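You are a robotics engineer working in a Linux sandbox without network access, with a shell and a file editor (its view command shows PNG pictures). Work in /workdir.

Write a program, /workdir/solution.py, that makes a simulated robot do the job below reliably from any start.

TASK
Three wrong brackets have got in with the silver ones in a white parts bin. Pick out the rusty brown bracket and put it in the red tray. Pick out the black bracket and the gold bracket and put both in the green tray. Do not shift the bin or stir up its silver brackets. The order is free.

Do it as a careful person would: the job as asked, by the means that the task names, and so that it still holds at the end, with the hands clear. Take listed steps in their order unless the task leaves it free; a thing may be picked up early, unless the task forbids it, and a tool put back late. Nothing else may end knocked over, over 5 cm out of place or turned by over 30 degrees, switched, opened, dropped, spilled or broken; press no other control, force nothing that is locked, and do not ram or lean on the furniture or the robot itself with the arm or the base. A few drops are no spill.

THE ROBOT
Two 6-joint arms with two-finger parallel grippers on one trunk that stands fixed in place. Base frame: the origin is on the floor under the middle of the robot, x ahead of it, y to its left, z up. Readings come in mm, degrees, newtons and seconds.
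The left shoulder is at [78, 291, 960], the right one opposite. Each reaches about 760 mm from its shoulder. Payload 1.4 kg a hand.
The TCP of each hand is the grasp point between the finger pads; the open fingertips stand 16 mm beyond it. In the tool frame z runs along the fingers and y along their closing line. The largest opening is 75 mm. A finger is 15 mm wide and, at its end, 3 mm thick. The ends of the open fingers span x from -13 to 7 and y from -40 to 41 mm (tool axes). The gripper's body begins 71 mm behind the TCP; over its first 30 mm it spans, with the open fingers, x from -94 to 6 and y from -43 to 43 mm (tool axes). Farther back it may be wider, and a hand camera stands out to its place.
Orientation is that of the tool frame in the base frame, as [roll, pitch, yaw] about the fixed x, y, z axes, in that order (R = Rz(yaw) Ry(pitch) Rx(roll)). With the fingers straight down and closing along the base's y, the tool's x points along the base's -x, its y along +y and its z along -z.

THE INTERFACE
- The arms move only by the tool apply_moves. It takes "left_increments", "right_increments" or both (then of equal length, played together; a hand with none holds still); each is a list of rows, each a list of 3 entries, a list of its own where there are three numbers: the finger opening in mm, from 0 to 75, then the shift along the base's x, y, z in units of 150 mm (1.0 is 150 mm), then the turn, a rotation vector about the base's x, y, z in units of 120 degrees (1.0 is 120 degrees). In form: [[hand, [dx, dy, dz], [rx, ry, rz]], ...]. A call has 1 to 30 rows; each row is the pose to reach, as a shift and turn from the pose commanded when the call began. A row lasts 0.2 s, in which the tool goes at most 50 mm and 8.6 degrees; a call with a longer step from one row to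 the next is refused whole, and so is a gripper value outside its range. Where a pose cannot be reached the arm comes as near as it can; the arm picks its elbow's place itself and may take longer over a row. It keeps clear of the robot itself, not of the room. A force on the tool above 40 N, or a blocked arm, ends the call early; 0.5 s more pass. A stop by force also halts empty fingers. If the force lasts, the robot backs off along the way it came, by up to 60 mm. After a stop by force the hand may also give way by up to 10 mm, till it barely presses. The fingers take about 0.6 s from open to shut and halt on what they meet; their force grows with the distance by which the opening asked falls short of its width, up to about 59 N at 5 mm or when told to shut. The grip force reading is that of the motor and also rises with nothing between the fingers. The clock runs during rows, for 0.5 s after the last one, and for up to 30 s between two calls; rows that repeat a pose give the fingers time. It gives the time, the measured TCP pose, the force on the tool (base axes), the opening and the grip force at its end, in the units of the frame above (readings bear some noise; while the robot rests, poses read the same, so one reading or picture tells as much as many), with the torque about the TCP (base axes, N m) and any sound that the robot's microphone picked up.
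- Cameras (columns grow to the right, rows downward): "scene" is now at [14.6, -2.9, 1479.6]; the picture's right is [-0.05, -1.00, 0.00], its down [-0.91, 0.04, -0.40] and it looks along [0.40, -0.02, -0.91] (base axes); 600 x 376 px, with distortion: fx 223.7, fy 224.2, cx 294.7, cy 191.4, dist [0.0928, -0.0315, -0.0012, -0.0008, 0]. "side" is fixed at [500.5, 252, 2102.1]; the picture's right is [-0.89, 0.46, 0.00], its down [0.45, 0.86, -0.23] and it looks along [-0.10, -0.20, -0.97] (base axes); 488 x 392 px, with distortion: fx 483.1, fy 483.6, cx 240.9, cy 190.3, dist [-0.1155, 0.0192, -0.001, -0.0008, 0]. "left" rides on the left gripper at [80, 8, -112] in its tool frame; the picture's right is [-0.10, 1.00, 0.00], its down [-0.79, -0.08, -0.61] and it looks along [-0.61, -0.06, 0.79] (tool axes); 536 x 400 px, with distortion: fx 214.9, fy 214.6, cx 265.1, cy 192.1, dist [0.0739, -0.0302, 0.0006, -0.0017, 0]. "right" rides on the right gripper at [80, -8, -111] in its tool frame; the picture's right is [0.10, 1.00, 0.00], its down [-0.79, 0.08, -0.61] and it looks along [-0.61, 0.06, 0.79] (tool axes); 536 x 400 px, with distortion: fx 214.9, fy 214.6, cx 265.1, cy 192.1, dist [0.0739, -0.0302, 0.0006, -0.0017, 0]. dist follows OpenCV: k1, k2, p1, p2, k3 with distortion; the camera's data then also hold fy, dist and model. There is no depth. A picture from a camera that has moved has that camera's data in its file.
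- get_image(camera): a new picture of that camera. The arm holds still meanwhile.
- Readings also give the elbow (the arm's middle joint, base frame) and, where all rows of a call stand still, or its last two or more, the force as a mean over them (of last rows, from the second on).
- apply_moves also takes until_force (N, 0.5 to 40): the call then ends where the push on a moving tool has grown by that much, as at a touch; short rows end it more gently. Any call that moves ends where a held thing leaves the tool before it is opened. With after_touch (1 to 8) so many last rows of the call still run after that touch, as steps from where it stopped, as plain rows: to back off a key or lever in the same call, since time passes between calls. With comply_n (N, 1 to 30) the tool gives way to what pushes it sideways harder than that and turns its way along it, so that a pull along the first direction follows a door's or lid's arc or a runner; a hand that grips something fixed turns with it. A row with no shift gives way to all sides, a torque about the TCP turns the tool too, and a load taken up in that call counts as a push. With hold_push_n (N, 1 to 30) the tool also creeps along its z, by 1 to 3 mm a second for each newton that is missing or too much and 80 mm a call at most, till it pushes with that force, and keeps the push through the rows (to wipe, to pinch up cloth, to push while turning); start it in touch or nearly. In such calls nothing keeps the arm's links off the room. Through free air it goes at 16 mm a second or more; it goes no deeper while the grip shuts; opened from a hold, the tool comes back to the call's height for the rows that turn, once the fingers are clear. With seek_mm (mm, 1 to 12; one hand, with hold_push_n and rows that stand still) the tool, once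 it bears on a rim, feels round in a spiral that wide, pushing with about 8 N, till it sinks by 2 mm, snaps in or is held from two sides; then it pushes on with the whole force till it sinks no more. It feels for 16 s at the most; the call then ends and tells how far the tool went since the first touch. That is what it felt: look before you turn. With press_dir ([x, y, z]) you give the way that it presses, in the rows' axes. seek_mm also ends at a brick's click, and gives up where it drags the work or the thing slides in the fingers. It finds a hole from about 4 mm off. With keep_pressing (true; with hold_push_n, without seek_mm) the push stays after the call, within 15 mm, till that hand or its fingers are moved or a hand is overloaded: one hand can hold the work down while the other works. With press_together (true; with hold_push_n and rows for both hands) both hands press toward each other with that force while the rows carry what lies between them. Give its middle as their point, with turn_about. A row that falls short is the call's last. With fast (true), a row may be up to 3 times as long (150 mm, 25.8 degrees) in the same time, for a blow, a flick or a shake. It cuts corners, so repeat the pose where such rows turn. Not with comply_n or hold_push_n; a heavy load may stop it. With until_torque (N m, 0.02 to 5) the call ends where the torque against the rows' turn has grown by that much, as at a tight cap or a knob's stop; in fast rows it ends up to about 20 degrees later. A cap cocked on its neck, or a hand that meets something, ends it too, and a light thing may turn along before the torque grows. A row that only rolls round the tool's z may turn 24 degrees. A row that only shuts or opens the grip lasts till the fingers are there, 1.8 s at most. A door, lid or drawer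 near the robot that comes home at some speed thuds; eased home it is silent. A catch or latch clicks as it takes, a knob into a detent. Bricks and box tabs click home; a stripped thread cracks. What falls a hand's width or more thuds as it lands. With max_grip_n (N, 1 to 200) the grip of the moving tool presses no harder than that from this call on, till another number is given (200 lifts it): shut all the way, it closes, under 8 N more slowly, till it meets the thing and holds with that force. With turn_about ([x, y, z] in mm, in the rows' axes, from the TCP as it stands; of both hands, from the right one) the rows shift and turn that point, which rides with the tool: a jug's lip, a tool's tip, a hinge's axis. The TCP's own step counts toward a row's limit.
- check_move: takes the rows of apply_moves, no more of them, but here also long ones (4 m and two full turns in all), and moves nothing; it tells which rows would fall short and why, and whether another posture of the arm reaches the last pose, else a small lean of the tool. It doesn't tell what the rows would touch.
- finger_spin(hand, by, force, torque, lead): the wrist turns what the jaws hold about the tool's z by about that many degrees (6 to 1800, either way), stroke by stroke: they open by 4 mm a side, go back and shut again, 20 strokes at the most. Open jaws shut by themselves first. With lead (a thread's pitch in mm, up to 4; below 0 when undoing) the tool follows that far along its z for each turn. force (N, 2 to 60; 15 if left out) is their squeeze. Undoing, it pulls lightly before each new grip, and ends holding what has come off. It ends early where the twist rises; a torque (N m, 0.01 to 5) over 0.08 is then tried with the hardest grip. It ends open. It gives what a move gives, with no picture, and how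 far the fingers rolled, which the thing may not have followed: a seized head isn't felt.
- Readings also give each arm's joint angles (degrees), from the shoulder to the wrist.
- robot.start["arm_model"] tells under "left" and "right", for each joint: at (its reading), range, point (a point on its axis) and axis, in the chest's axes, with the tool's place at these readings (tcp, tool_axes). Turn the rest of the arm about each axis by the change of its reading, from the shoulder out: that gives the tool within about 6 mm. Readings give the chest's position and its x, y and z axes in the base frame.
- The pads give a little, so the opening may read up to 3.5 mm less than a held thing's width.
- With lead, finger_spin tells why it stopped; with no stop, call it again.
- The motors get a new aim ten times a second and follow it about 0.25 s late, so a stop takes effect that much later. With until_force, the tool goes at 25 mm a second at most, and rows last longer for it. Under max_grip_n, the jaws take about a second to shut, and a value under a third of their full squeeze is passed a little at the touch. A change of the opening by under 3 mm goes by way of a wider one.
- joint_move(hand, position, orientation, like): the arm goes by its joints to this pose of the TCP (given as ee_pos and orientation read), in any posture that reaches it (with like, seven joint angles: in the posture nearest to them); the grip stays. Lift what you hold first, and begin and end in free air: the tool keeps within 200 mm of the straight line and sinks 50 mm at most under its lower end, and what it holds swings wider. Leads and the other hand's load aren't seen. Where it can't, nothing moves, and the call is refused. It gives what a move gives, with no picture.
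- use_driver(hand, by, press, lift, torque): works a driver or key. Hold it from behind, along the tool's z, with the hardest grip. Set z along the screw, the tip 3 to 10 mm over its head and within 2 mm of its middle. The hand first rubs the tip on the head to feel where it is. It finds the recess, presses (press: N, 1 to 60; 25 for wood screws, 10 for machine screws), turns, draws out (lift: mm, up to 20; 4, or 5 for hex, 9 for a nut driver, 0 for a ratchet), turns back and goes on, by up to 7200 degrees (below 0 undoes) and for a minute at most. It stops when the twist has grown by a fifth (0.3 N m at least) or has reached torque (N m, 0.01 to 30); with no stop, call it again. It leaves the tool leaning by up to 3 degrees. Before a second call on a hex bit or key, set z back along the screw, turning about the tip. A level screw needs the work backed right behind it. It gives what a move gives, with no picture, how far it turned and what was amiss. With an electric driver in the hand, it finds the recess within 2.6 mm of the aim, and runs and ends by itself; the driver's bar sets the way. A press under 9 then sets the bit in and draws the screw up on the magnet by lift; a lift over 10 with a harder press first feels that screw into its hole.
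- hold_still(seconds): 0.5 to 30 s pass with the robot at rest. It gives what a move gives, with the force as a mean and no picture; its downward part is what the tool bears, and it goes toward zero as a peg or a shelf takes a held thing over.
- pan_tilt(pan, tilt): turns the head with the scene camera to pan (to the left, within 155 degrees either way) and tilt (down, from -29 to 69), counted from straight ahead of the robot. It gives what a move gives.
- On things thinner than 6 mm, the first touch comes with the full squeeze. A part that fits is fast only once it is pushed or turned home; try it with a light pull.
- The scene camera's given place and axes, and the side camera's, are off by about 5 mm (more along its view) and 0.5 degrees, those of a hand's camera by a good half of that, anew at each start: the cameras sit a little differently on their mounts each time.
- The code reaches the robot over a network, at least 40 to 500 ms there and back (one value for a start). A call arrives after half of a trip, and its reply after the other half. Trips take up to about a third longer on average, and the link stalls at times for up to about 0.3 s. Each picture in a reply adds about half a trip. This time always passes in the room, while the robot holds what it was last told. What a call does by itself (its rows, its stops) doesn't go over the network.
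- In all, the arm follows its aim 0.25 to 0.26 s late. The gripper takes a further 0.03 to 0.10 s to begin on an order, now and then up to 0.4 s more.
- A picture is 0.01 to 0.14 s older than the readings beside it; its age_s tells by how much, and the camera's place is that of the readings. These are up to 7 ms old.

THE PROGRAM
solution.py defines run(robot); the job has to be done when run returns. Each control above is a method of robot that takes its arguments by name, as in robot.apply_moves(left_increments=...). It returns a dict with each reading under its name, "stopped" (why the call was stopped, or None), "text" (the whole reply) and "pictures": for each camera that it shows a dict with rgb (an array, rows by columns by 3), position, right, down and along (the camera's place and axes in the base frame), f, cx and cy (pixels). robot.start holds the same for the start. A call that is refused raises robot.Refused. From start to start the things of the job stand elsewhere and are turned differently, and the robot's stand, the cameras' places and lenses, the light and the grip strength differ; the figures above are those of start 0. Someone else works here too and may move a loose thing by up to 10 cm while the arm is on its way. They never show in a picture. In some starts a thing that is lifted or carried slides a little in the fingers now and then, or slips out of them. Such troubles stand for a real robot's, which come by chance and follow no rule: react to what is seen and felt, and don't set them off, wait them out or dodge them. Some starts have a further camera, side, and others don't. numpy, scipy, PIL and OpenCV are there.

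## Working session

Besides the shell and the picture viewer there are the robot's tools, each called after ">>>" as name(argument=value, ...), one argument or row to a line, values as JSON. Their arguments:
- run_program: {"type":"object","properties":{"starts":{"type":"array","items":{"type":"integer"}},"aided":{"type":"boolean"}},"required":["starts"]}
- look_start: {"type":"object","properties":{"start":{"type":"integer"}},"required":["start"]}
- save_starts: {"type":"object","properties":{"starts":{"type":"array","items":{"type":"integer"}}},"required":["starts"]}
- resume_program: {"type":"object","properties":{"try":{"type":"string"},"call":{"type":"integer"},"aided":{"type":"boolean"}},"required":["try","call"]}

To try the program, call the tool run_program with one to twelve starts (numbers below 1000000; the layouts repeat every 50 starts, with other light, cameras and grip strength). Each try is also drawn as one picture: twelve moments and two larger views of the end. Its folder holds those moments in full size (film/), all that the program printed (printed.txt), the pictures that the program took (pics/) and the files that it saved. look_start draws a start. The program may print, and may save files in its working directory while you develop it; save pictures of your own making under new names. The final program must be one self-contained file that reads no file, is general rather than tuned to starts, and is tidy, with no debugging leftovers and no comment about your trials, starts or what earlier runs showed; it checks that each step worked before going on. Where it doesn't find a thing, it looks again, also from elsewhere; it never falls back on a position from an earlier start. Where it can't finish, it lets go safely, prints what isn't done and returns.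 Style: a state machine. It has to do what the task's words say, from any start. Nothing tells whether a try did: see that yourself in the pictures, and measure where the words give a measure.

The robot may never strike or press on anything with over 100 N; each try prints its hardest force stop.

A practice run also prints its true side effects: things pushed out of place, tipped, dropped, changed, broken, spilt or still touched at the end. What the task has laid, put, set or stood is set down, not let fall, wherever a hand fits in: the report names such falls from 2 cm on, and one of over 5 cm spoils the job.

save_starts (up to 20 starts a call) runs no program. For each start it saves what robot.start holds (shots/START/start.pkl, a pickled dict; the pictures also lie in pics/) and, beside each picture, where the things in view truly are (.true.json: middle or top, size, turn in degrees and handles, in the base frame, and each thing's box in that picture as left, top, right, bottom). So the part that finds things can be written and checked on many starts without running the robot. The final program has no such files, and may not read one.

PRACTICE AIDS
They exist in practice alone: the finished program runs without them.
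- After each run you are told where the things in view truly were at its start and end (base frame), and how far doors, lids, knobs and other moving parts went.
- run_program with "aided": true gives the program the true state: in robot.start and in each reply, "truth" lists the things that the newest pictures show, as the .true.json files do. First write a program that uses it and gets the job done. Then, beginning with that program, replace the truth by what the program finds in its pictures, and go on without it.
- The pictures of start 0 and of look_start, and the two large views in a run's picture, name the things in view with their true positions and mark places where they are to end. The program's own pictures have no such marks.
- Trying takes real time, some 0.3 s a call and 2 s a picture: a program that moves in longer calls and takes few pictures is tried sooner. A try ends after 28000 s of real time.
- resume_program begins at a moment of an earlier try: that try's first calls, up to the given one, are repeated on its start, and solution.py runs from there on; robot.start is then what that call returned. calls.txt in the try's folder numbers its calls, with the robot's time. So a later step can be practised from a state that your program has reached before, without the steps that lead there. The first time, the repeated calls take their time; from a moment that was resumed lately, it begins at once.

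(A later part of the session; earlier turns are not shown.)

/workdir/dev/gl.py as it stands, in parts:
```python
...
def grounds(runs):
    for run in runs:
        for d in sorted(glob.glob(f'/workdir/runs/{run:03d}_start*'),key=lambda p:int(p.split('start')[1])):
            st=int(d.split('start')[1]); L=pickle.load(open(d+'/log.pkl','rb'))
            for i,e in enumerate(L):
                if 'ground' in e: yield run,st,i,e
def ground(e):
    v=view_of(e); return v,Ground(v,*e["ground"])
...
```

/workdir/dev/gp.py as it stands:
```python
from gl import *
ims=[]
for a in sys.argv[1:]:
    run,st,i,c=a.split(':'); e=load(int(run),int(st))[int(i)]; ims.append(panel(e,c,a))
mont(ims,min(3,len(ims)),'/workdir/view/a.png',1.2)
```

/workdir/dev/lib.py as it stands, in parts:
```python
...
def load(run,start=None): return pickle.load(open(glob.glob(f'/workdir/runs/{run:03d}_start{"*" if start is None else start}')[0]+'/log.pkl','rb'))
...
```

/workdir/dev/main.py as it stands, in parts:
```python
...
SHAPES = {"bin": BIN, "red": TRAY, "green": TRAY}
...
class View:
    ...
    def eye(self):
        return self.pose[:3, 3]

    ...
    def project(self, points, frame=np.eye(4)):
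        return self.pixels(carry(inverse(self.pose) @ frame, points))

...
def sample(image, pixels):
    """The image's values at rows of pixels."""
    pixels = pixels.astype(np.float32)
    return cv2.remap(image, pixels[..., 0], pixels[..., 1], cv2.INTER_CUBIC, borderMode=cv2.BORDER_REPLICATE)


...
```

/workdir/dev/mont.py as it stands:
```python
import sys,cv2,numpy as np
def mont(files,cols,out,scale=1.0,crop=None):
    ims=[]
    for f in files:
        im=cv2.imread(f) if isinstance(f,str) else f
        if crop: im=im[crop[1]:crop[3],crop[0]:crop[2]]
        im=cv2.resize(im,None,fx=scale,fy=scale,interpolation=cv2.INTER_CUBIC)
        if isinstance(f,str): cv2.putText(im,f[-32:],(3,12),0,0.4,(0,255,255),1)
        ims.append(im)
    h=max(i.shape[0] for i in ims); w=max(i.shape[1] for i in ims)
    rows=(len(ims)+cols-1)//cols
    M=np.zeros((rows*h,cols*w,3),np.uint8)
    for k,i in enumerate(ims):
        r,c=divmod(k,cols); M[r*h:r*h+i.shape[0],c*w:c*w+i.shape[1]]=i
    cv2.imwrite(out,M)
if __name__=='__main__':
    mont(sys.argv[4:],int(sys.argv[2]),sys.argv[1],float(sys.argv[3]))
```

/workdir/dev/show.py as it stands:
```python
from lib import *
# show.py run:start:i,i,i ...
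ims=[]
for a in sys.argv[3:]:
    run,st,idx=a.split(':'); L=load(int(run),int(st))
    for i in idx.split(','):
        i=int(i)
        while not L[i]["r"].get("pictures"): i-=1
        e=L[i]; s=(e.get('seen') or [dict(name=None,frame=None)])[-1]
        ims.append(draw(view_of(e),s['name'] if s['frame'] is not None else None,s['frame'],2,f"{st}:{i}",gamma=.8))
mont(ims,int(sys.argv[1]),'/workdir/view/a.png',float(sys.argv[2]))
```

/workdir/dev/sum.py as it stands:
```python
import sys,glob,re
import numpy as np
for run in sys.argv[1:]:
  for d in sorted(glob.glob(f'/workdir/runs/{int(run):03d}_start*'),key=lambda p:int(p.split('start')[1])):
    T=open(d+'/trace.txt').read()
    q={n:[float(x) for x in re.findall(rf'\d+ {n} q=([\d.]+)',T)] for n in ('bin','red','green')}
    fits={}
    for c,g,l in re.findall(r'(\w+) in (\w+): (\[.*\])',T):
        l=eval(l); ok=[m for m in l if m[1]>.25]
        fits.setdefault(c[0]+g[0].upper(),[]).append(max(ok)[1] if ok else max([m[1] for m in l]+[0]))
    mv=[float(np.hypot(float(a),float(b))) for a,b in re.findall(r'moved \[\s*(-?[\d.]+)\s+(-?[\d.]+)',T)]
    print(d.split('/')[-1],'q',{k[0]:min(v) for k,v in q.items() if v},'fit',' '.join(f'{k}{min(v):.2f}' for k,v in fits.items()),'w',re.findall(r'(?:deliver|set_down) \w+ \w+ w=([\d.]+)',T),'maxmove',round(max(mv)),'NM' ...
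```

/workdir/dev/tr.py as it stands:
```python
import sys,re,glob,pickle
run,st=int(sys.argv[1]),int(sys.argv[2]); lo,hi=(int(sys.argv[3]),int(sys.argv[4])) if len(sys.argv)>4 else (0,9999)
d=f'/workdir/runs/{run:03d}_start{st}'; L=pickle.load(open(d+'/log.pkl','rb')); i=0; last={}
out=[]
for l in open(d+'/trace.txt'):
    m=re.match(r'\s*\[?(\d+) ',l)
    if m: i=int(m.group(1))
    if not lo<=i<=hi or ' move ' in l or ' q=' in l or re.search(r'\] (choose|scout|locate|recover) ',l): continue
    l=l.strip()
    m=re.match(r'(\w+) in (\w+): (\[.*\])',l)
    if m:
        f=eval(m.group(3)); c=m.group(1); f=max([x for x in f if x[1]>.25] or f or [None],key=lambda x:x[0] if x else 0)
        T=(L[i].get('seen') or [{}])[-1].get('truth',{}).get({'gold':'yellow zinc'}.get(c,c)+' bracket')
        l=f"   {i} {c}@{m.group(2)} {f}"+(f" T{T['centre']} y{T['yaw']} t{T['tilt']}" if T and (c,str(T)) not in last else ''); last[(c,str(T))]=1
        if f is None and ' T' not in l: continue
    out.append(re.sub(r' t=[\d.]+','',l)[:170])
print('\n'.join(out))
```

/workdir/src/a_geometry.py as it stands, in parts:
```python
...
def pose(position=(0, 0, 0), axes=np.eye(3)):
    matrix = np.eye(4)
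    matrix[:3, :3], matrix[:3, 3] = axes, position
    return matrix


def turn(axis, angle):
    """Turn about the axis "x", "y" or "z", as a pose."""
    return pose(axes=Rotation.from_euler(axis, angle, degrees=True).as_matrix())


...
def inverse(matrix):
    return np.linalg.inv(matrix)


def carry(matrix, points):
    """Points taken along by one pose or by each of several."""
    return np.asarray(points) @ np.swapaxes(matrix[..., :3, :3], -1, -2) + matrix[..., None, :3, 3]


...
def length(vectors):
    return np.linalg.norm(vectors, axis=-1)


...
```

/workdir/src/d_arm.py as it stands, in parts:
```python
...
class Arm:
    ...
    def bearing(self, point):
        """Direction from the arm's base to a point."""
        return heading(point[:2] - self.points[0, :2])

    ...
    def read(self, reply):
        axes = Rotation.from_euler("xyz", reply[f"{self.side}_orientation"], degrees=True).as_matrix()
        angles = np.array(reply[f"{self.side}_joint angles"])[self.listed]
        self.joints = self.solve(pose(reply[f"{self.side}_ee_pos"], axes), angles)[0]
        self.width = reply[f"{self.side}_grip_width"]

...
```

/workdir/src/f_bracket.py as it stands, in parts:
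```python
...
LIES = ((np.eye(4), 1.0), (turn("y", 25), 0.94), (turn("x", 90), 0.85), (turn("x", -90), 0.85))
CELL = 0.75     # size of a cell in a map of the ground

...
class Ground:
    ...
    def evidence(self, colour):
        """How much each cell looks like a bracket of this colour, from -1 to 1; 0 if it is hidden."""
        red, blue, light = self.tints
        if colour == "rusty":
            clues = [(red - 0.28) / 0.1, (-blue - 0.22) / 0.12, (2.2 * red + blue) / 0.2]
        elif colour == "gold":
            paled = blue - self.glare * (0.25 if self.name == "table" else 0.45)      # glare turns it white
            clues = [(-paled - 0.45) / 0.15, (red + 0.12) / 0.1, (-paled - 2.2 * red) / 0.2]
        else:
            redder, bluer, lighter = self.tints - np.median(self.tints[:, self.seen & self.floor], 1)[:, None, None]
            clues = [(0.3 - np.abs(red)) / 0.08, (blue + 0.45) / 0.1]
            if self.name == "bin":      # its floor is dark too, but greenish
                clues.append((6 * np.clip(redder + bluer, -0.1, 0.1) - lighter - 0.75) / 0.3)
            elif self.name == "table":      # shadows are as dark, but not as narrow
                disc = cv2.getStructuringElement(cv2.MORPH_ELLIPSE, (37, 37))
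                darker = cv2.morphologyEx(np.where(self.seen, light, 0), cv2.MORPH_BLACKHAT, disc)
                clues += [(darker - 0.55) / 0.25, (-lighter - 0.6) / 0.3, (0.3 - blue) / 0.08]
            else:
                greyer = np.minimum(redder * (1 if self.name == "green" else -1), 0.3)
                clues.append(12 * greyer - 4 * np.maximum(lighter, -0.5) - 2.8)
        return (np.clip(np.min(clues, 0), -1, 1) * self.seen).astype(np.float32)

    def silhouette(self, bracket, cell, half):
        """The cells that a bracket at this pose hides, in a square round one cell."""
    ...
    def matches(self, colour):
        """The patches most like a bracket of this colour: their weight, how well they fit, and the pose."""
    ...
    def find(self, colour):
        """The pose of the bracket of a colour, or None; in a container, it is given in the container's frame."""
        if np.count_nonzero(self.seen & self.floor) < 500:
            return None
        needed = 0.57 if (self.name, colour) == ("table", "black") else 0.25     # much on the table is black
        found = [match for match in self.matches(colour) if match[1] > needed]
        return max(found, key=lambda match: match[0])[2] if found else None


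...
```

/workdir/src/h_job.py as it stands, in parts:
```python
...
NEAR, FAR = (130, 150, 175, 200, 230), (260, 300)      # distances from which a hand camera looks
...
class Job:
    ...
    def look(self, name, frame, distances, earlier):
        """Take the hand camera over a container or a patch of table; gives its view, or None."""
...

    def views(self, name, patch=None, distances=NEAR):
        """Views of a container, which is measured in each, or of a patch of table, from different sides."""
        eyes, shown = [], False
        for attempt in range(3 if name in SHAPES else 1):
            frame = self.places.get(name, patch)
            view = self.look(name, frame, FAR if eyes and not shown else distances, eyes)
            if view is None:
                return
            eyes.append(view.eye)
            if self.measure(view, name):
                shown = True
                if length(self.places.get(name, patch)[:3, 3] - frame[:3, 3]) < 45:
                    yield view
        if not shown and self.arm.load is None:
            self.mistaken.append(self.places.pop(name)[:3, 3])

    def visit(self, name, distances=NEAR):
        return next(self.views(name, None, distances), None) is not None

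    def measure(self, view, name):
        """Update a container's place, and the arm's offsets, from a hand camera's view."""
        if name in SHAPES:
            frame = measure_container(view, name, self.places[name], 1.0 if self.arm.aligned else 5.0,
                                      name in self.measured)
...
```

```bash
cd /workdir/dev; export OMP_NUM_THREADS=1 OPENBLAS_NUM_THREADS=1; grep -h FAULT ../runs/017_*/trace.txt | tr -d '\n'; echo; python sum.py 17; for s in 30 34; do grep -A9 FAULT ../runs/017_start$s/trace.txt | grep -v " in " | cut -c1-130; echo ======; done
```

```text
  FAULT move red 85 30  FAULT move bin 21 28  FAULT move bin -31 -63  FAULT move bin 48 -45  FAULT move bin -52 -52  FAULT move bin 87 -25  FAULT move bin -57 1  FAULT move bin 67 28  FAULT move bin -37 -65  FAULT move bin -20 34  FAULT move bin -26 -14  FAULT move bin 33 -9  FAULT move bin -34 -49  FAULT move red 25 75  FAULT move bin 15 -66  FAULT move green 19 6  FAULT move bin -65 -27  FAULT move green 24 90
017_start29 q {'b': 0.73, 'r': 0.9, 'g': 0.92} fit gB0.67 bB0.16 rB0.57 rR0.65 gG0.26 bG0.68 w ['13.5', '13.4', '13.5', '13.3', '13.4', '13.4'] maxmove 13 NM 0 steerF 0 !! 0 snd 0
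017_start30 q {'b': 0.68, 'r': 0.93, 'g': 0.8} fit gB0.66 bB0.29 rB0.64 rR0.83 gG0.86 bG0.62 w ['13.6', '13.4', '13.4', '13.5', '13.6', '13.8', '13.5'] maxmove 86 NM 3 steerF 1 !! 0 snd 0
017_start31 q {'b': 0.68, 'r': 0.92, 'g': 0.91} fit gB0.68 bB0.46 rB0.61 rR0.70 gG0.69 bG0.62 w ['13.6', '13.6', '13.3', '13.3', '13.6', '13.6'] maxmove 75 NM 0 steerF 0 !! 0 snd 0
017_start32 q {'b': 0.79, 'r': 0.91, 'g': 0.87} fit gB0.69 bB0.40 rB0.62 rR0.69 gG0.46 bG0.51 w ['13.4', '13.4', '13.5', '13.5', '13.3', '13.3'] maxmove 72 NM 0 steerF 0 !! 0 snd 0
017_start33 q {'b': 0.78, 'r': 0.92, 'g': 0.89} fit gB0.70 bB0.49 rB0.63 rR0.68 gG0.85 bG0.56 w ['13.4', '13.4', '13.6', '13.6', '13.5', '13.5'] maxmove 73 NM 0 steerF 0 !! 0 snd 0
017_start34 q {'b': 0.75, 'r': 0.92, 'g': 0.71} fit gB0.57 bB0.53 rB0.60 rR0.61 gG0.46 bG0.52 w ['13.3', '13.3', '13.5', '13.5', '13.4', '13.3'] maxmove 94 NM 1 steerF 3 !! 0 snd 0
  FAULT move red 85 30
[19 t=46.1] deliver rusty right w=13.6
      19 move right to [415.8  50.5 889.3] err [-0.1  0.8 -1.5 -0.0 -0.0 -0.1] trail [0.04, -0.84, -0.59, 0.29, 0.06, 0.15]
      20 move right to [ 463.6 -213.4  840.2] err [ 0.7 -0.4  0.6  0.1  0.2 -0.2] trail [-0.09, 0.45, 0.77, -0.69, -0.04, 0.17]
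      21 move right to [ 463.6 -213.4  840.2] err [-0.3 -0.1 -0.7  0.0  0.0  0.1] trail [0.17, -0.74, 0.4, -0.35, 0.26, 0.32]
    22 red NOT MEASURED
    steer red 34.0 False [-0.3 -0.1 -0.7  0.0  0.0  0.1]
      23 move right to [ 463.3 -213.5  889.3] err [ 1.3 -0.7 -0.1 -0.2 -0.3  0.1] trail [0.2, -0.79, -0.56, 0.43, 0.05, 0.47]
      24 move right to [ 468.9 -208.7  953.4] err [ 0.1  0.3  1.1  0.0  0.0 -0.0] trail [0.13, 0.44, -0.16, -0.05, 0.1, 0.31]
    25 red NOT MEASURED
--
  FAULT move bin 21 28
[64 t=144.4] locate gold left w=22.9
      64 move left to [453.3  69.0 949.0] err [ 1.9 -0.7 -1.3 -0.1  0.0  0.0] trail [0.17, 0.18, -0.07, -0.21, -0.18, 0.19]
    65 bin q=0.72 moved [-23.5 -25.6  -0.2] offset [-0.0 -0.3 -0.2  0.4  1.6 -0.7] tool [455.0  69.5 946.7]
  FAULT move bin -31 -63
[66 t=148.6] approach gold left w=22.9
      66 move left to [393.2 -65.7 873.3] err [ 0.6 -1.1  1.2 -0.3 -0.1 -0.1] trail [0.14, 0.55, 0.3, -0.11, 0.39, 0.28]
    67 bin q=0.68 moved [35.3 61.8  0.4] offset [-0.0 -0.1 -0.1 -0.2  1.7 -0.5] tool [395.1 -68.0 872.4]
      68 move left to [395.1 -68.0 887.7] err [-0.8  1.8 -1.5  0.6  0.2  0.2] trail [0.13, -0.8, -0.3, -0.1, 0.15, 0.08]
      69 move left to [428.7  -4.1 873.4] err [-0.3  0.9 -4.1  0.2  0.5  0.0] trail [-0.05, -0.02, 0.26, -0.22, -0.08, 0.24]
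    70 bin q=0.78 moved [-0.6  2.6 -0.2] offset [-0.0 -0.1 -0.1  0.0  1.7 -0.6] tool [427.7  -2.5 869.8]
[71 t=163.6] grasp gold left w=22.9
      71 move left to [428.0  -1.3 850.3] err [-0.5  0.3 -1.2  0.0 -0.0  0.1] trail [-0.16, 0.37, -0.19, 0.14, 0.22, 0.07]
======
  FAULT move bin 33 -9
[11 t=24.2] locate rusty right w=22.7
      11 move right to [493.1 -50.2 947.9] err [-0.5  1.0 -3.1 -0.1  0.5  0.1] trail [0.15, -1.1, 0.58, -0.51, -0.06, 0.28]
    12 bin q=0.90 moved [-33.2   8.2   0.0] offset [-0.0  0.3  0.3  4.0 -0.6  0.3] tool [492.7 -48.8 944.1]
  FAULT move bin -34 -49
[13 t=30.1] approach rusty right w=22.7
      13 move right to [421.3 -50.2 873.3] err [ 1.2  1.8  0.7  0.2 -0.1 -0.2] trail [0.12, 0.38, 0.79, -0.39, 0.27, 0.03]
    14 bin NOT MEASURED
[15 t=36.5] choose rusty right w=22.7
      15 move right to [422.5 -48.4 887.6] err [ 0.1  0.1 -1.1 -0.1 -0.0 -0.1] trail [0.08, -0.88, -0.25, 0.29, 0.14, 0.05]
[16 t=38.7] scout rusty right w=22.7
[16 t=38.7] locate rusty right w=22.7
      16 move right to [441.5 -82.2 951.0] err [ 1.0 -0.2  0.3 -0.1  0.0 -0.2] trail [-0.18, 0.12, 0.47, -0.18, -0.29, 0.02]
    17 bin q=0.89 moved [35.0 47.7 -0.4] offset [ 0.0  0.2  0.2  3.8 -0.3  0.2] tool [443.9 -82.5 952.2]
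--
  FAULT move red 25 75
[27 t=58.8] deliver rusty right w=13.3
      27 move right to [458.1  -1.6 889.4] err [ 0.3 -0.4 -2.2  0.0  0.1 -0.1] trail [-0.09, -0.91, -0.36, 0.41, -0.19, 0.18]
      28 move right to [ 502.6 -187.6  840.2] err [-0.6  0.1 -0.3  0.1 -0.1  0.2] trail [-0.16, 0.79, -0.3, 0.33, -0.07, 0.4]
      29 move right to [ 502.6 -187.6  840.2] err [-1.6 -1.3 -2.4 -0.3  0.5  0.0] trail [-0.13, 0.42, -0.3, 0.03, 0.03, 0.41]
    30 red q=0.95 moved [-21.4 -75.9  -0.1] offset [-0.0  0.3  0.3  3.6 -0.6  0.4] tool [ 501.4 -188.8  836.0]
    steer red 34.0 False [20.2 74.6 -4.2 -0.4  0.4  0.1]
      31 move right to [ 501.4 -188.8  889.4] err [-0.0 -0.5 -1.7 -0.0 -0.0 -0.1] trail [-0.08, -0.89, -0.56, 0.52, 0.01, 0.3]
      32 move right to [ 485.0 -249.8  952.3] err [ 1.0  0.5 -0.8  0.1 -0.0  0.0] trail [-0.18, 0.34, -0.19, 0.4, 0.19, 0.3]
    33 red q=0.95 moved [-0.0  1.4 -0.1] offset [-0.0  0.1  0.2  3.8 -0.6  0.4] tool [ 485.6 -249.3  953.3]
--
  FAULT move bin 15 -66
[52 t=109.5] approach gold left w=22.8
      52 move left to [ 497.1 -118.9  872.2] err [ 0.8 -0.1  3.7 -0.6 -0.1  0.1] trail [0.23, 0.03, -0.43, 0.31, 0.48, 0.17]
    53 bin q=0.75 moved [-19.1  66.3   0.3] offset [ 0.0  0.2  0.0 -2.2  2.4 -0.9] tool [ 498.1 -116.6  873.6]
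      54 move left to [ 498.1 -116.6  886.4] err [-0.8  0.6 -4.2  0.5  0.1  0.1] trail [0.14, 0.18, -0.72, 0.44, 0.17, 0.23]
      55 move left to [483.1 -52.6 873.4] err [-0.6 -0.3  1.2  0.1  0.2 -0.2] trail [-0.16, -0.82, 1.2, -0.93, -0.09, 0.37]
    56 bin q=0.81 moved [ 2.1  1.9 -0.4] offset [-0.0 -0.0 -0.1 -1.8  1.7 -0.9] tool [480.4 -53.7 877.0]
[57 t=126.8] grasp gold left w=22.8
      57 move left to [485.0 -50.5 850.3] err [-0.1  0.4 -2.1  0.1  0.1  0.0] trail [-0.11, -0.77, 0.47, -0.34, 0.29, 0.27]
--
  FAULT move green 19 6
[62 t=134.4] deliver gold left w=13.5
      62 move left to [483.3 -51.8 889.4] err [ 0.5  0.9 -1.2  0.0 -0.1  0.0] trail [0.14, 1.0, -2.11, 1.39, 0.27, 0.45]
      63 move left to [570.3 177.5 840.3] err [-1.0 -0.5 -0.5 -0.1  0.0  0.3] trail [-0.18, 0.86, -0.33, 0.2, -0.19, 0.03]
      64 move left to [570.3 177.5 840.3] err [-0.9 -0.2  0.6  0.1  0.2 -0.1] trail [-0.19, 0.75, -0.71, 0.22, -0.16, 0.33]
    65 green q=0.80 moved [-21.5  -8.8  -0.2] offset [-0.0 -0.1 -0.1 -2.2  1.0 -0.8] tool [571.7 175.6 842.0]
    steer green 34.0 False [23.0  6.9  1.7 -0.5 -0.4 -0.1]
      66 move left to [571.7 175.6 889.5] err [-0.3  0.2 -1.6 -0.0  0.1  0.1] trail [-0.17, -0.54, -1.03, 0.62, -0.14, 0.23]
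      67 move left to [502.3 142.6 951.5] err [-1.5  2.2 -3.8  0.4  0.7  0.1] trail [0.24, -0.76, -0.27, 0.34, 0.18, 0.32]
    68 green q=0.86 moved [ 1.1 -0.2 -0.4] offset [-0.0 -0.2 -0.2 -2.3  1.3 -0.9] tool [501.5 145.4 948.9]
--
  FAULT move bin -65 -27
[79 t=166.9] locate black left w=23.4
      79 move left to [427.5 -31.1 950.3] err [ 0.1  0.5 -1.1 -0.2  0.2  0.3] trail [0.32, -0.45, -0.46, 0.2, -0.04, 0.09]
    80 bin q=0.88 moved [65.4 27.7 -0.2] offset [ 0.0 -0.1 -0.2 -1.9  1.7 -1.0] tool [426.8 -29.0 949.2]
      81 move left to [477.8 -14.2 948.4] err [-0.4  0.2  1.5  0.1 -0.1  0.1] trail [0.16, -0.49, 0.23, -0.35, 0.04, 0.16]
    82 bin q=0.83 moved [ 2.7 -0.4  0.1] offset [ 0.0 -0.0 -0.1 -2.3  1.7 -0.9] tool [478.4 -15.2 948.8]
[83 t=178.3] approach black left w=23.4
      83 move left to [486.7 -26.0 873.4] err [ 0.0 -1.2  4.9 -0.5 -0.4 -0.0] trail [-0.18, 0.27, -0.4, 0.14, 0.32, 0.16]
    84 bin q=0.87 moved [-0.8  2.3  0.1] offset [ 0.0 -0.1 -0.1 -1.9  1.6 -1.0] tool [485.4 -26.4 878.4]
--
  FAULT move green 24 90
[92 t=195.2] deliver black left w=13.4
      92 move left to [483.1 -25.4 889.4] err [-0.3  0.7 -0.8 -0.0  0.0  0.2] trail [0.1, 1.23, -1.9, 0.94, -0.03, 0.09]
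      93 move left to [539.8 235.5 840.2] err [ 0.6 -0.1 -1.0 -0.0  0.2 -0.0] trail [-0.15, 0.43, 0.59, -0.43, -0.14, 0.21]
      94 move left to [539.8 235.5 840.2] err [-0.2  0.6 -3.6  0.1  0.1  0.1] trail [-0.09, -0.49, -0.08, 0.26, 0.1, 0.15]
    95 green q=0.85 moved [-26.7 -90.5   1.5] offset [ 0.0  0.1 -0.0 -2.0  0.5 -0.8] tool [539.2 233.3 835.0]
    steer green 34.0 False [25.9 88.8 -5.3 -0.9  0.3 -1.5]
      96 move left to [539.2 233.3 889.6] err [ 0.1  1.0 -3.1  0.1  0.5 -0.1] trail [-0.0, -0.99, -0.23, 0.08, 0.06, 0.39]
      97 move left to [499.9 143.7 951.6] err [-2.4  0.8 -1.6  0.3  0.4 -0.0] trail [0.07, -0.4, -0.45, 0.26, 0.05, 0.26]
    98 green q=0.87 moved [ 1.6 -2.5 -1.6] offset [ 0.0 -0.2 -0.2 -2.0  0.8 -1.0] tool [499.0 145.2 953.7]
======
```

```bash
cd /workdir/dev; export OMP_NUM_THREADS=1 OPENBLAS_NUM_THREADS=1; grep "NOT MEAS" ../runs/017_start30/trace.txt; python tr.py 17 29 | grep black@bin;  python tr.py 17 30 | grep black@bin; python show.py 3 0.55 17:30:22,25,27
```

```text
    22 red NOT MEASURED
    25 red NOT MEASURED
    27 red NOT MEASURED
   11 black@bin (492, 0.47, [-23.5, -0.2, -21.5], 0, 1.0)
   39 black@bin (599, 0.57, [-24.2, -0.2, -21.5], 2, 1.0)
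   61 black@bin (149, 0.16, [-23.5, -0.2, -21.5], 0, 1.0)
   63 black@bin (585, 0.56, [-24.2, -0.2, -21.5], 0, 1.0)
   65 black@bin (594, 0.56, [-25.0, -0.2, -21.5], 0, 1.0)
   11 black@bin (296, 0.39, [-25.0, -1.8, -19.0], 170, 0.0)
   37 black@bin (303, 0.29, [-23.5, -0.2, -21.5], -2, 1.0)
   65 black@bin (672, 0.68, [-24.2, -0.2, -21.5], 0, 1.0)
   90 black@bin (711, 0.71, [-24.2, -0.2, -21.5], 0, 1.0)
   92 black@bin (597, 0.55, [-25.0, -0.2, -21.5], 0, 1.0)
```

View /workdir/view/a.png

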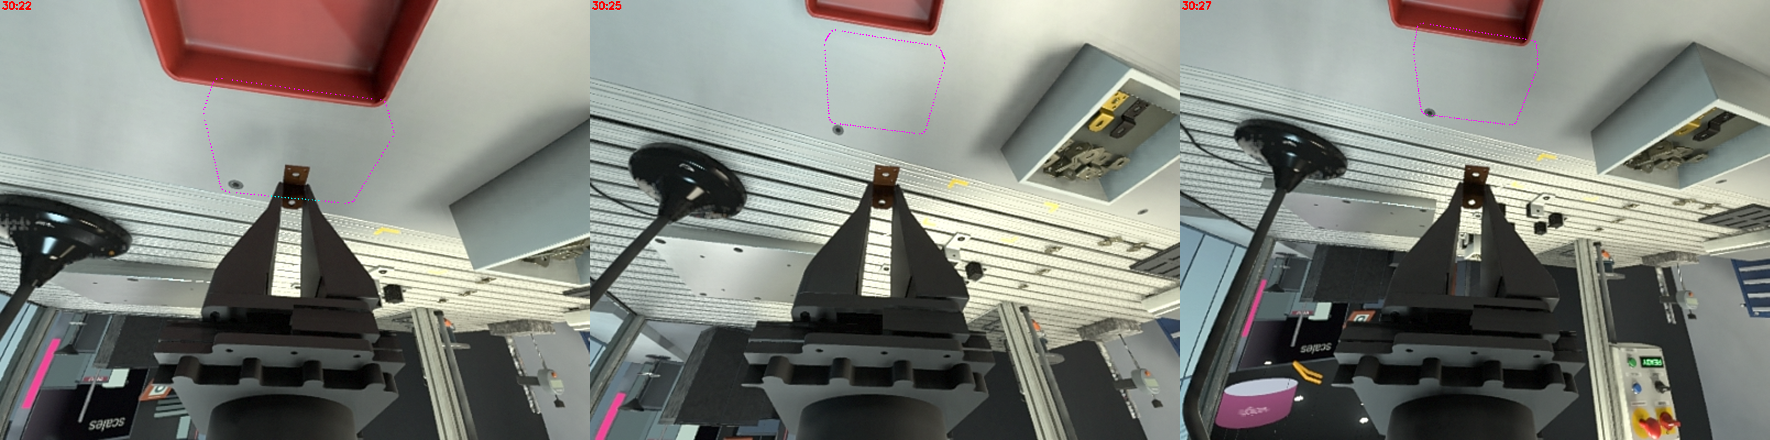

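```bash
cd /workdir/dev; export OMP_NUM_THREADS=1 OPENBLAS_NUM_THREADS=1; cat > ev3.py <<'EOF'
from gl import *
# collect bin views (high) with the black bracket at its start place, and those without it
import pickle
D=[]
for run,st,i,e in grounds([12,13,15,17]):
    name,frame=e['ground'][:2]
    if name!='bin' or e['seen'][-1]['tool'][2,3]<890: continue
    v,G=ground(e)
    ref=None
    D.append(dict(id=(run,st,i),G=G,rgb=np.clip(sample(v.rgb,v.project(G.cells,frame)),0,255).astype(np.uint8),present=True))
# views from the final checks of the trays often show the bin too, but for absence use synthetic masking instead
pickle.dump(D,open('/tmp/binviews.pkl','wb')); print(len(D))
EOF
python ev3.py; python gp.py 17:29:61:black 17:30:11:black 17:30:37:black 13:6:12:black 15:75:36:black 17:29:63:black
```

```text
108
```

View /workdir/view/a.png

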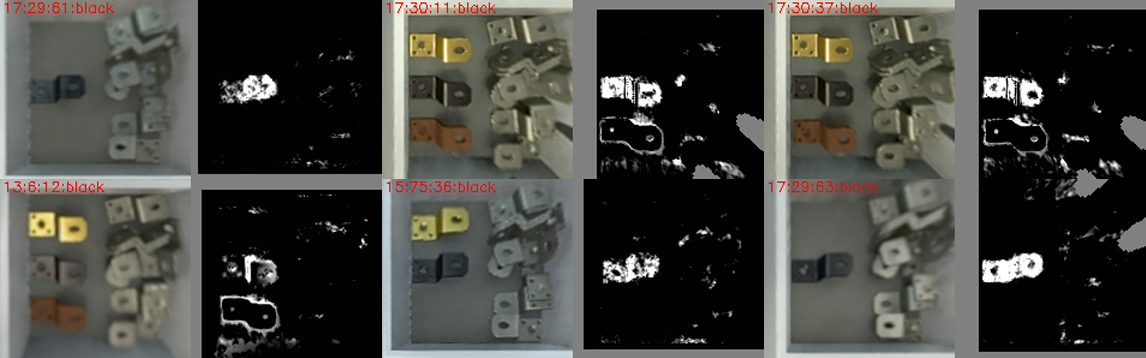

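```bash
cd /workdir/dev; export OMP_NUM_THREADS=1 OPENBLAS_NUM_THREADS=1; cat > ev4.py <<'EOF'
from lib import *
D=pickle.load(open('/tmp/binviews.pkl','rb'))
for d in D:
    G=d['G']; best=None
    # true pose: try the four quarter turns of the bin's frame
    for q in range(4):
        P=turn('z',90*q)@pose((-24.2,-0.2,-21.5))
        cell=np.unravel_index(length(G.cells[...,:2]-P[:2,3]).argmin(),G.seen.shape)
        m=np.zeros(G.seen.shape,np.float32); m[cell[0]-29:cell[0]+30,cell[1]-29:cell[1]+30]=G.silhouette(P,cell,29)
        s=(G.evidence('black')*m).sum()
        if best is None or s>best[0]: best=(s,m,P)
    d['mask'],d['P']=best[1:]
pickle.dump(D,open('/tmp/binviews.pkl','wb'))
rows=[]
for d in D:
    G=d['G']; T=G.tints-np.median(G.tints[:,G.seen&G.floor],1)[:,None,None]
    ins=(d['mask']>.9)&G.seen
    loc=carry(inverse(d['P']),G.cells.reshape(-1,3)).reshape(G.cells.shape)
    near=(cv2.dilate((d['mask']>0).astype(np.uint8),np.ones((15,15)))>0)&~(cv2.dilate((d['mask']>0).astype(np.uint8),np.ones((5,5)))>0)&G.seen&G.floor&(np.abs(G.tints[0])<.15)
    pile=(loc[...,0]>28)&G.seen&G.floor
    rows.append(np.r_[np.median(T[:,ins],1),np.median(T[:,near],1),np.median(T[:,pile],1),np.percentile(T[2,pile],10)])
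rows=np.array(rows)
for p in (0,5,25,50,75,95,100): print(p,np.percentile(rows,p,0))
EOF
python ev4.py
```

```text
0 [-0.10  0.01 -1.02 -0.04  0.00 -0.07 -0.01 -0.03 -0.07 -0.97]
5 [-0.07  0.04 -0.86 -0.04  0.01 -0.04  0.00 -0.02 -0.01 -0.83]
25 [-0.01  0.07 -0.78 -0.03  0.01 -0.02  0.00 -0.02  0.02 -0.72]
50 [ 0.00  0.08 -0.73 -0.01  0.02 -0.00  0.01 -0.01  0.05 -0.65]
75 [ 0.04  0.09 -0.67 -0.01  0.04  0.03  0.01 -0.01  0.07 -0.61]
95 [ 0.06  0.13 -0.52 -0.00  0.05  0.06  0.02 -0.00  0.13 -0.51]
100 [ 0.07  0.16 -0.07  0.00  0.07  0.11  0.03 -0.00  0.27 -0.27]
```

```bash
cd /workdir/dev; export OMP_NUM_THREADS=1 OPENBLAS_NUM_THREADS=1; cat > ev5.py <<'EOF'
from lib import *
from multiprocessing import Pool
D=pickle.load(open('/tmp/binviews.pkl','rb'))
def cue(G,kr,kb,clip,thr,sig,soft):
    red,blue,light=G.tints
    r,b,l=G.tints-np.median(G.tints[:,G.seen&G.floor],1)[:,None,None]
    t=kr*r+kb*b
    if sig: t=cv2.GaussianBlur(t,(0,0),sig)
    clues=[(0.3-np.abs(red))/0.08,(blue+0.45)/0.1,(np.clip(t,-clip,clip)-l-thr)/soft]
    return (np.clip(np.min(clues,0),-1,1)*G.seen).astype(np.float32)
def job(a):
    k,par=a; d=D[k]; G=d['G']; E=cue(G,*par)
    G.evidence=lambda c:E
    f=list(G.matches('black')); ok=[m for m in f if m[1]>.25]; b=max(ok,key=lambda m:m[0]) if ok else max(f,key=lambda m:m[1],default=(0,-1,np.eye(4)))
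    c=inverse(d['P'])@b[2]
    E=np.where(cv2.dilate(d['mask'],np.ones((13,13)))>0,-1,E).astype(np.float32)
    false=max([m[1] for m in G.matches('black')]+[-1])
    return b[1],abs(c[0,3]),abs(c[1,3]),np.degrees(np.arcsin(abs(c[1,0]))),abs(b[2][2,2])<.5,false
if __name__=='__main__':
    cv2.setNumThreads(1); P=Pool(2)
    for par in eval(sys.argv[1]):
        R=np.array(P.map(job,[(k,par) for k in range(len(D))]),float)
        print(par,'fit',np.sort(R[:,0])[[0,1,2,5,54]],'along',np.sort(R[:,1])[-3:],'across',np.sort(R[:,2])[-2:],'yaw',np.sort(R[:,3])[-2:],'side',R[:,4].sum(),'false',np.sort(R[:,5])[[-10,-3,-2,-1]],flush=True)
EOF
time python ev5.py "[(6,6,.6,.75,0,.3),(6,6,.6,.6,0,.3),(6,6,.6,.6,1.5,.3),(4,8,.6,.6,1.5,.3),(2,6,.6,.6,1.5,.3),(4,6,.5,.5,1.5,.25)]"
```

```text
(6, 6, 0.6, 0.75, 0, 0.3) fit [-0.16  0.16  0.22  0.40  0.62] along [1.45 1.55 3.05] across [2.20 5.30] yaw [12.00 74.00] side 3.0 false [-0.01  0.05  0.07  0.11]
(6, 6, 0.6, 0.6, 0, 0.3) fit [0.13 0.39 0.47 0.59 0.76] along [0.70 0.70 0.80] across [0.70 3.05] yaw [ 4.00 22.00] side 1.0 false [0.10 0.18 0.21 0.29]
(6, 6, 0.6, 0.6, 1.5, 0.3) fit [0.16 0.46 0.52 0.64 0.80] along [0.80 0.80 0.80] across [0.70 3.05] yaw [ 2.00 22.00] side 1.0 false [0.11 0.21 0.22 0.35]
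(4, 8, 0.6, 0.6, 1.5, 0.3) fit [0.16 0.47 0.52 0.64 0.87] along [1.55 1.55 6.70] across [1.05 5.95] yaw [ 6.00 84.00] side 0.0 false [0.31 0.43 0.43 0.45]
(2, 6, 0.6, 0.6, 1.5, 0.3) fit [0.10 0.31 0.43 0.51 0.83] along [2.30 2.95 3.80] across [ 1.05 47.95] yaw [ 8.00 14.00] side 0.0 false [0.30 0.38 0.39 0.43]
Still running in the background as job /tmp/bash_jobs.1000/be8739a9eb5b (pid 4043).
```

```bash
cd /workdir/dev; export OMP_NUM_THREADS=1 OPENBLAS_NUM_THREADS=1; sleep 100; tail -n 1 /tmp/bash_jobs.1000/be8739a9eb5b/stdout; time python ev5.py "[(6,6,.6,.65,1.5,.3),(7,6,.7,.68,1.5,.3),(8,7,.75,.72,2,.3)]"
```

```text
(4, 6, 0.5, 0.5, 1.5, 0.25) fit [0.18 0.54 0.57 0.66 0.88] along [1.55 1.55 3.70] across [0.70 0.80] yaw [ 4.00 24.00] side 0.0 false [0.32 0.45 0.45 0.50]
(6, 6, 0.6, 0.65, 1.5, 0.3) fit [0.06 0.35 0.42 0.60 0.76] along [0.80 0.80 0.80] across [0.70 3.05] yaw [ 4.00 24.00] side 1.0 false [0.07 0.15 0.15 0.27]
(7, 6, 0.7, 0.68, 1.5, 0.3) fit [0.15 0.18 0.22 0.50 0.74] along [0.80 0.80 0.80] across [2.20 2.30] yaw [12.00 20.00] side 2.0 false [0.05 0.15 0.16 0.23]
(8, 7, 0.75, 0.72, 2, 0.3) fit [0.19 0.20 0.21 0.52 0.76] along [0.80 0.80 0.80] across [2.30 2.95] yaw [12.00 20.00] side 2.0 false [0.06 0.18 0.20 0.24]
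real	4m4.438s
user	7m25.316s
sys	0m9.614s
```

```bash
cd /workdir; python - <<'EOF'
def sub(path, old, new, n=1):
    s=open(path).read(); assert s.count(old)==n,(path,old,s.count(old)); open(path,'w').write(s.replace(old,new))
def between(path, a, b, new):
    s=open(path).read(); i=s.index(a); j=s.index(b,i) if b else len(s); open(path,'w').write(s[:i]+new+s[j:])
f='src/f_bracket.py'
sub(f,'''                clues.append((6 * np.clip(redder + bluer, -0.1, 0.1) - lighter - 0.75) / 0.3)
''','''                purpler = np.clip(cv2.GaussianBlur(redder + bluer, (0, 0), 1.5), -0.1, 0.1)
                clues.append((6 * purpler - lighter - 0.65) / 0.3)
''')
sub(f,'''        needed = 0.57 if (self.name, colour) == ("table", "black") else 0.25     # much on the table is black
''','''        needed = NEEDED_FIT.get((self.name, colour), 0.25)
''')
sub(f,'''CELL = 0.75''','''NEEDED_FIT = {("bin", "black"): 0.33, ("table", "black"): 0.57}     # more than elsewhere, as much is dark there
CELL = 0.75''')
f='src/h_job.py'
between(f,'    def views(self','    def visit(','''    def views(self, name, patch=None, distances=NEAR):
        """Views of a container, which is measured in each, or of a patch of table, from different sides.

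        A container that doesn't show is sought from higher up and toward the robot, where the
        camera sees least; if that fails too, it is forgotten.
        """
        eyes, shown = [], False
        for attempt in range(4 if name in SHAPES else 1):
            aim, lost = self.places.get(name, patch), attempt > 0 and not shown
            if lost:
                aim = pose(turn("z", self.arm.bearing(aim[:3, 3]))[:3, 0] * -35 * (attempt - 1)) @ aim
            view = self.look(name, aim, FAR if lost else distances, eyes)
            if view is None:
                break
            eyes.append(view.eye)
            if self.measure(view, name):
                shown = True
                if length(self.places.get(name, patch)[:3, 3] - aim[:3, 3]) < 45:
                    yield view
        if eyes and not shown and self.arm.load is None:
            self.mistaken.append(self.places.pop(name)[:3, 3])

''')
EOF
./build.sh dev dev/fault_slip.py
```

```text
1413 solution.py
```

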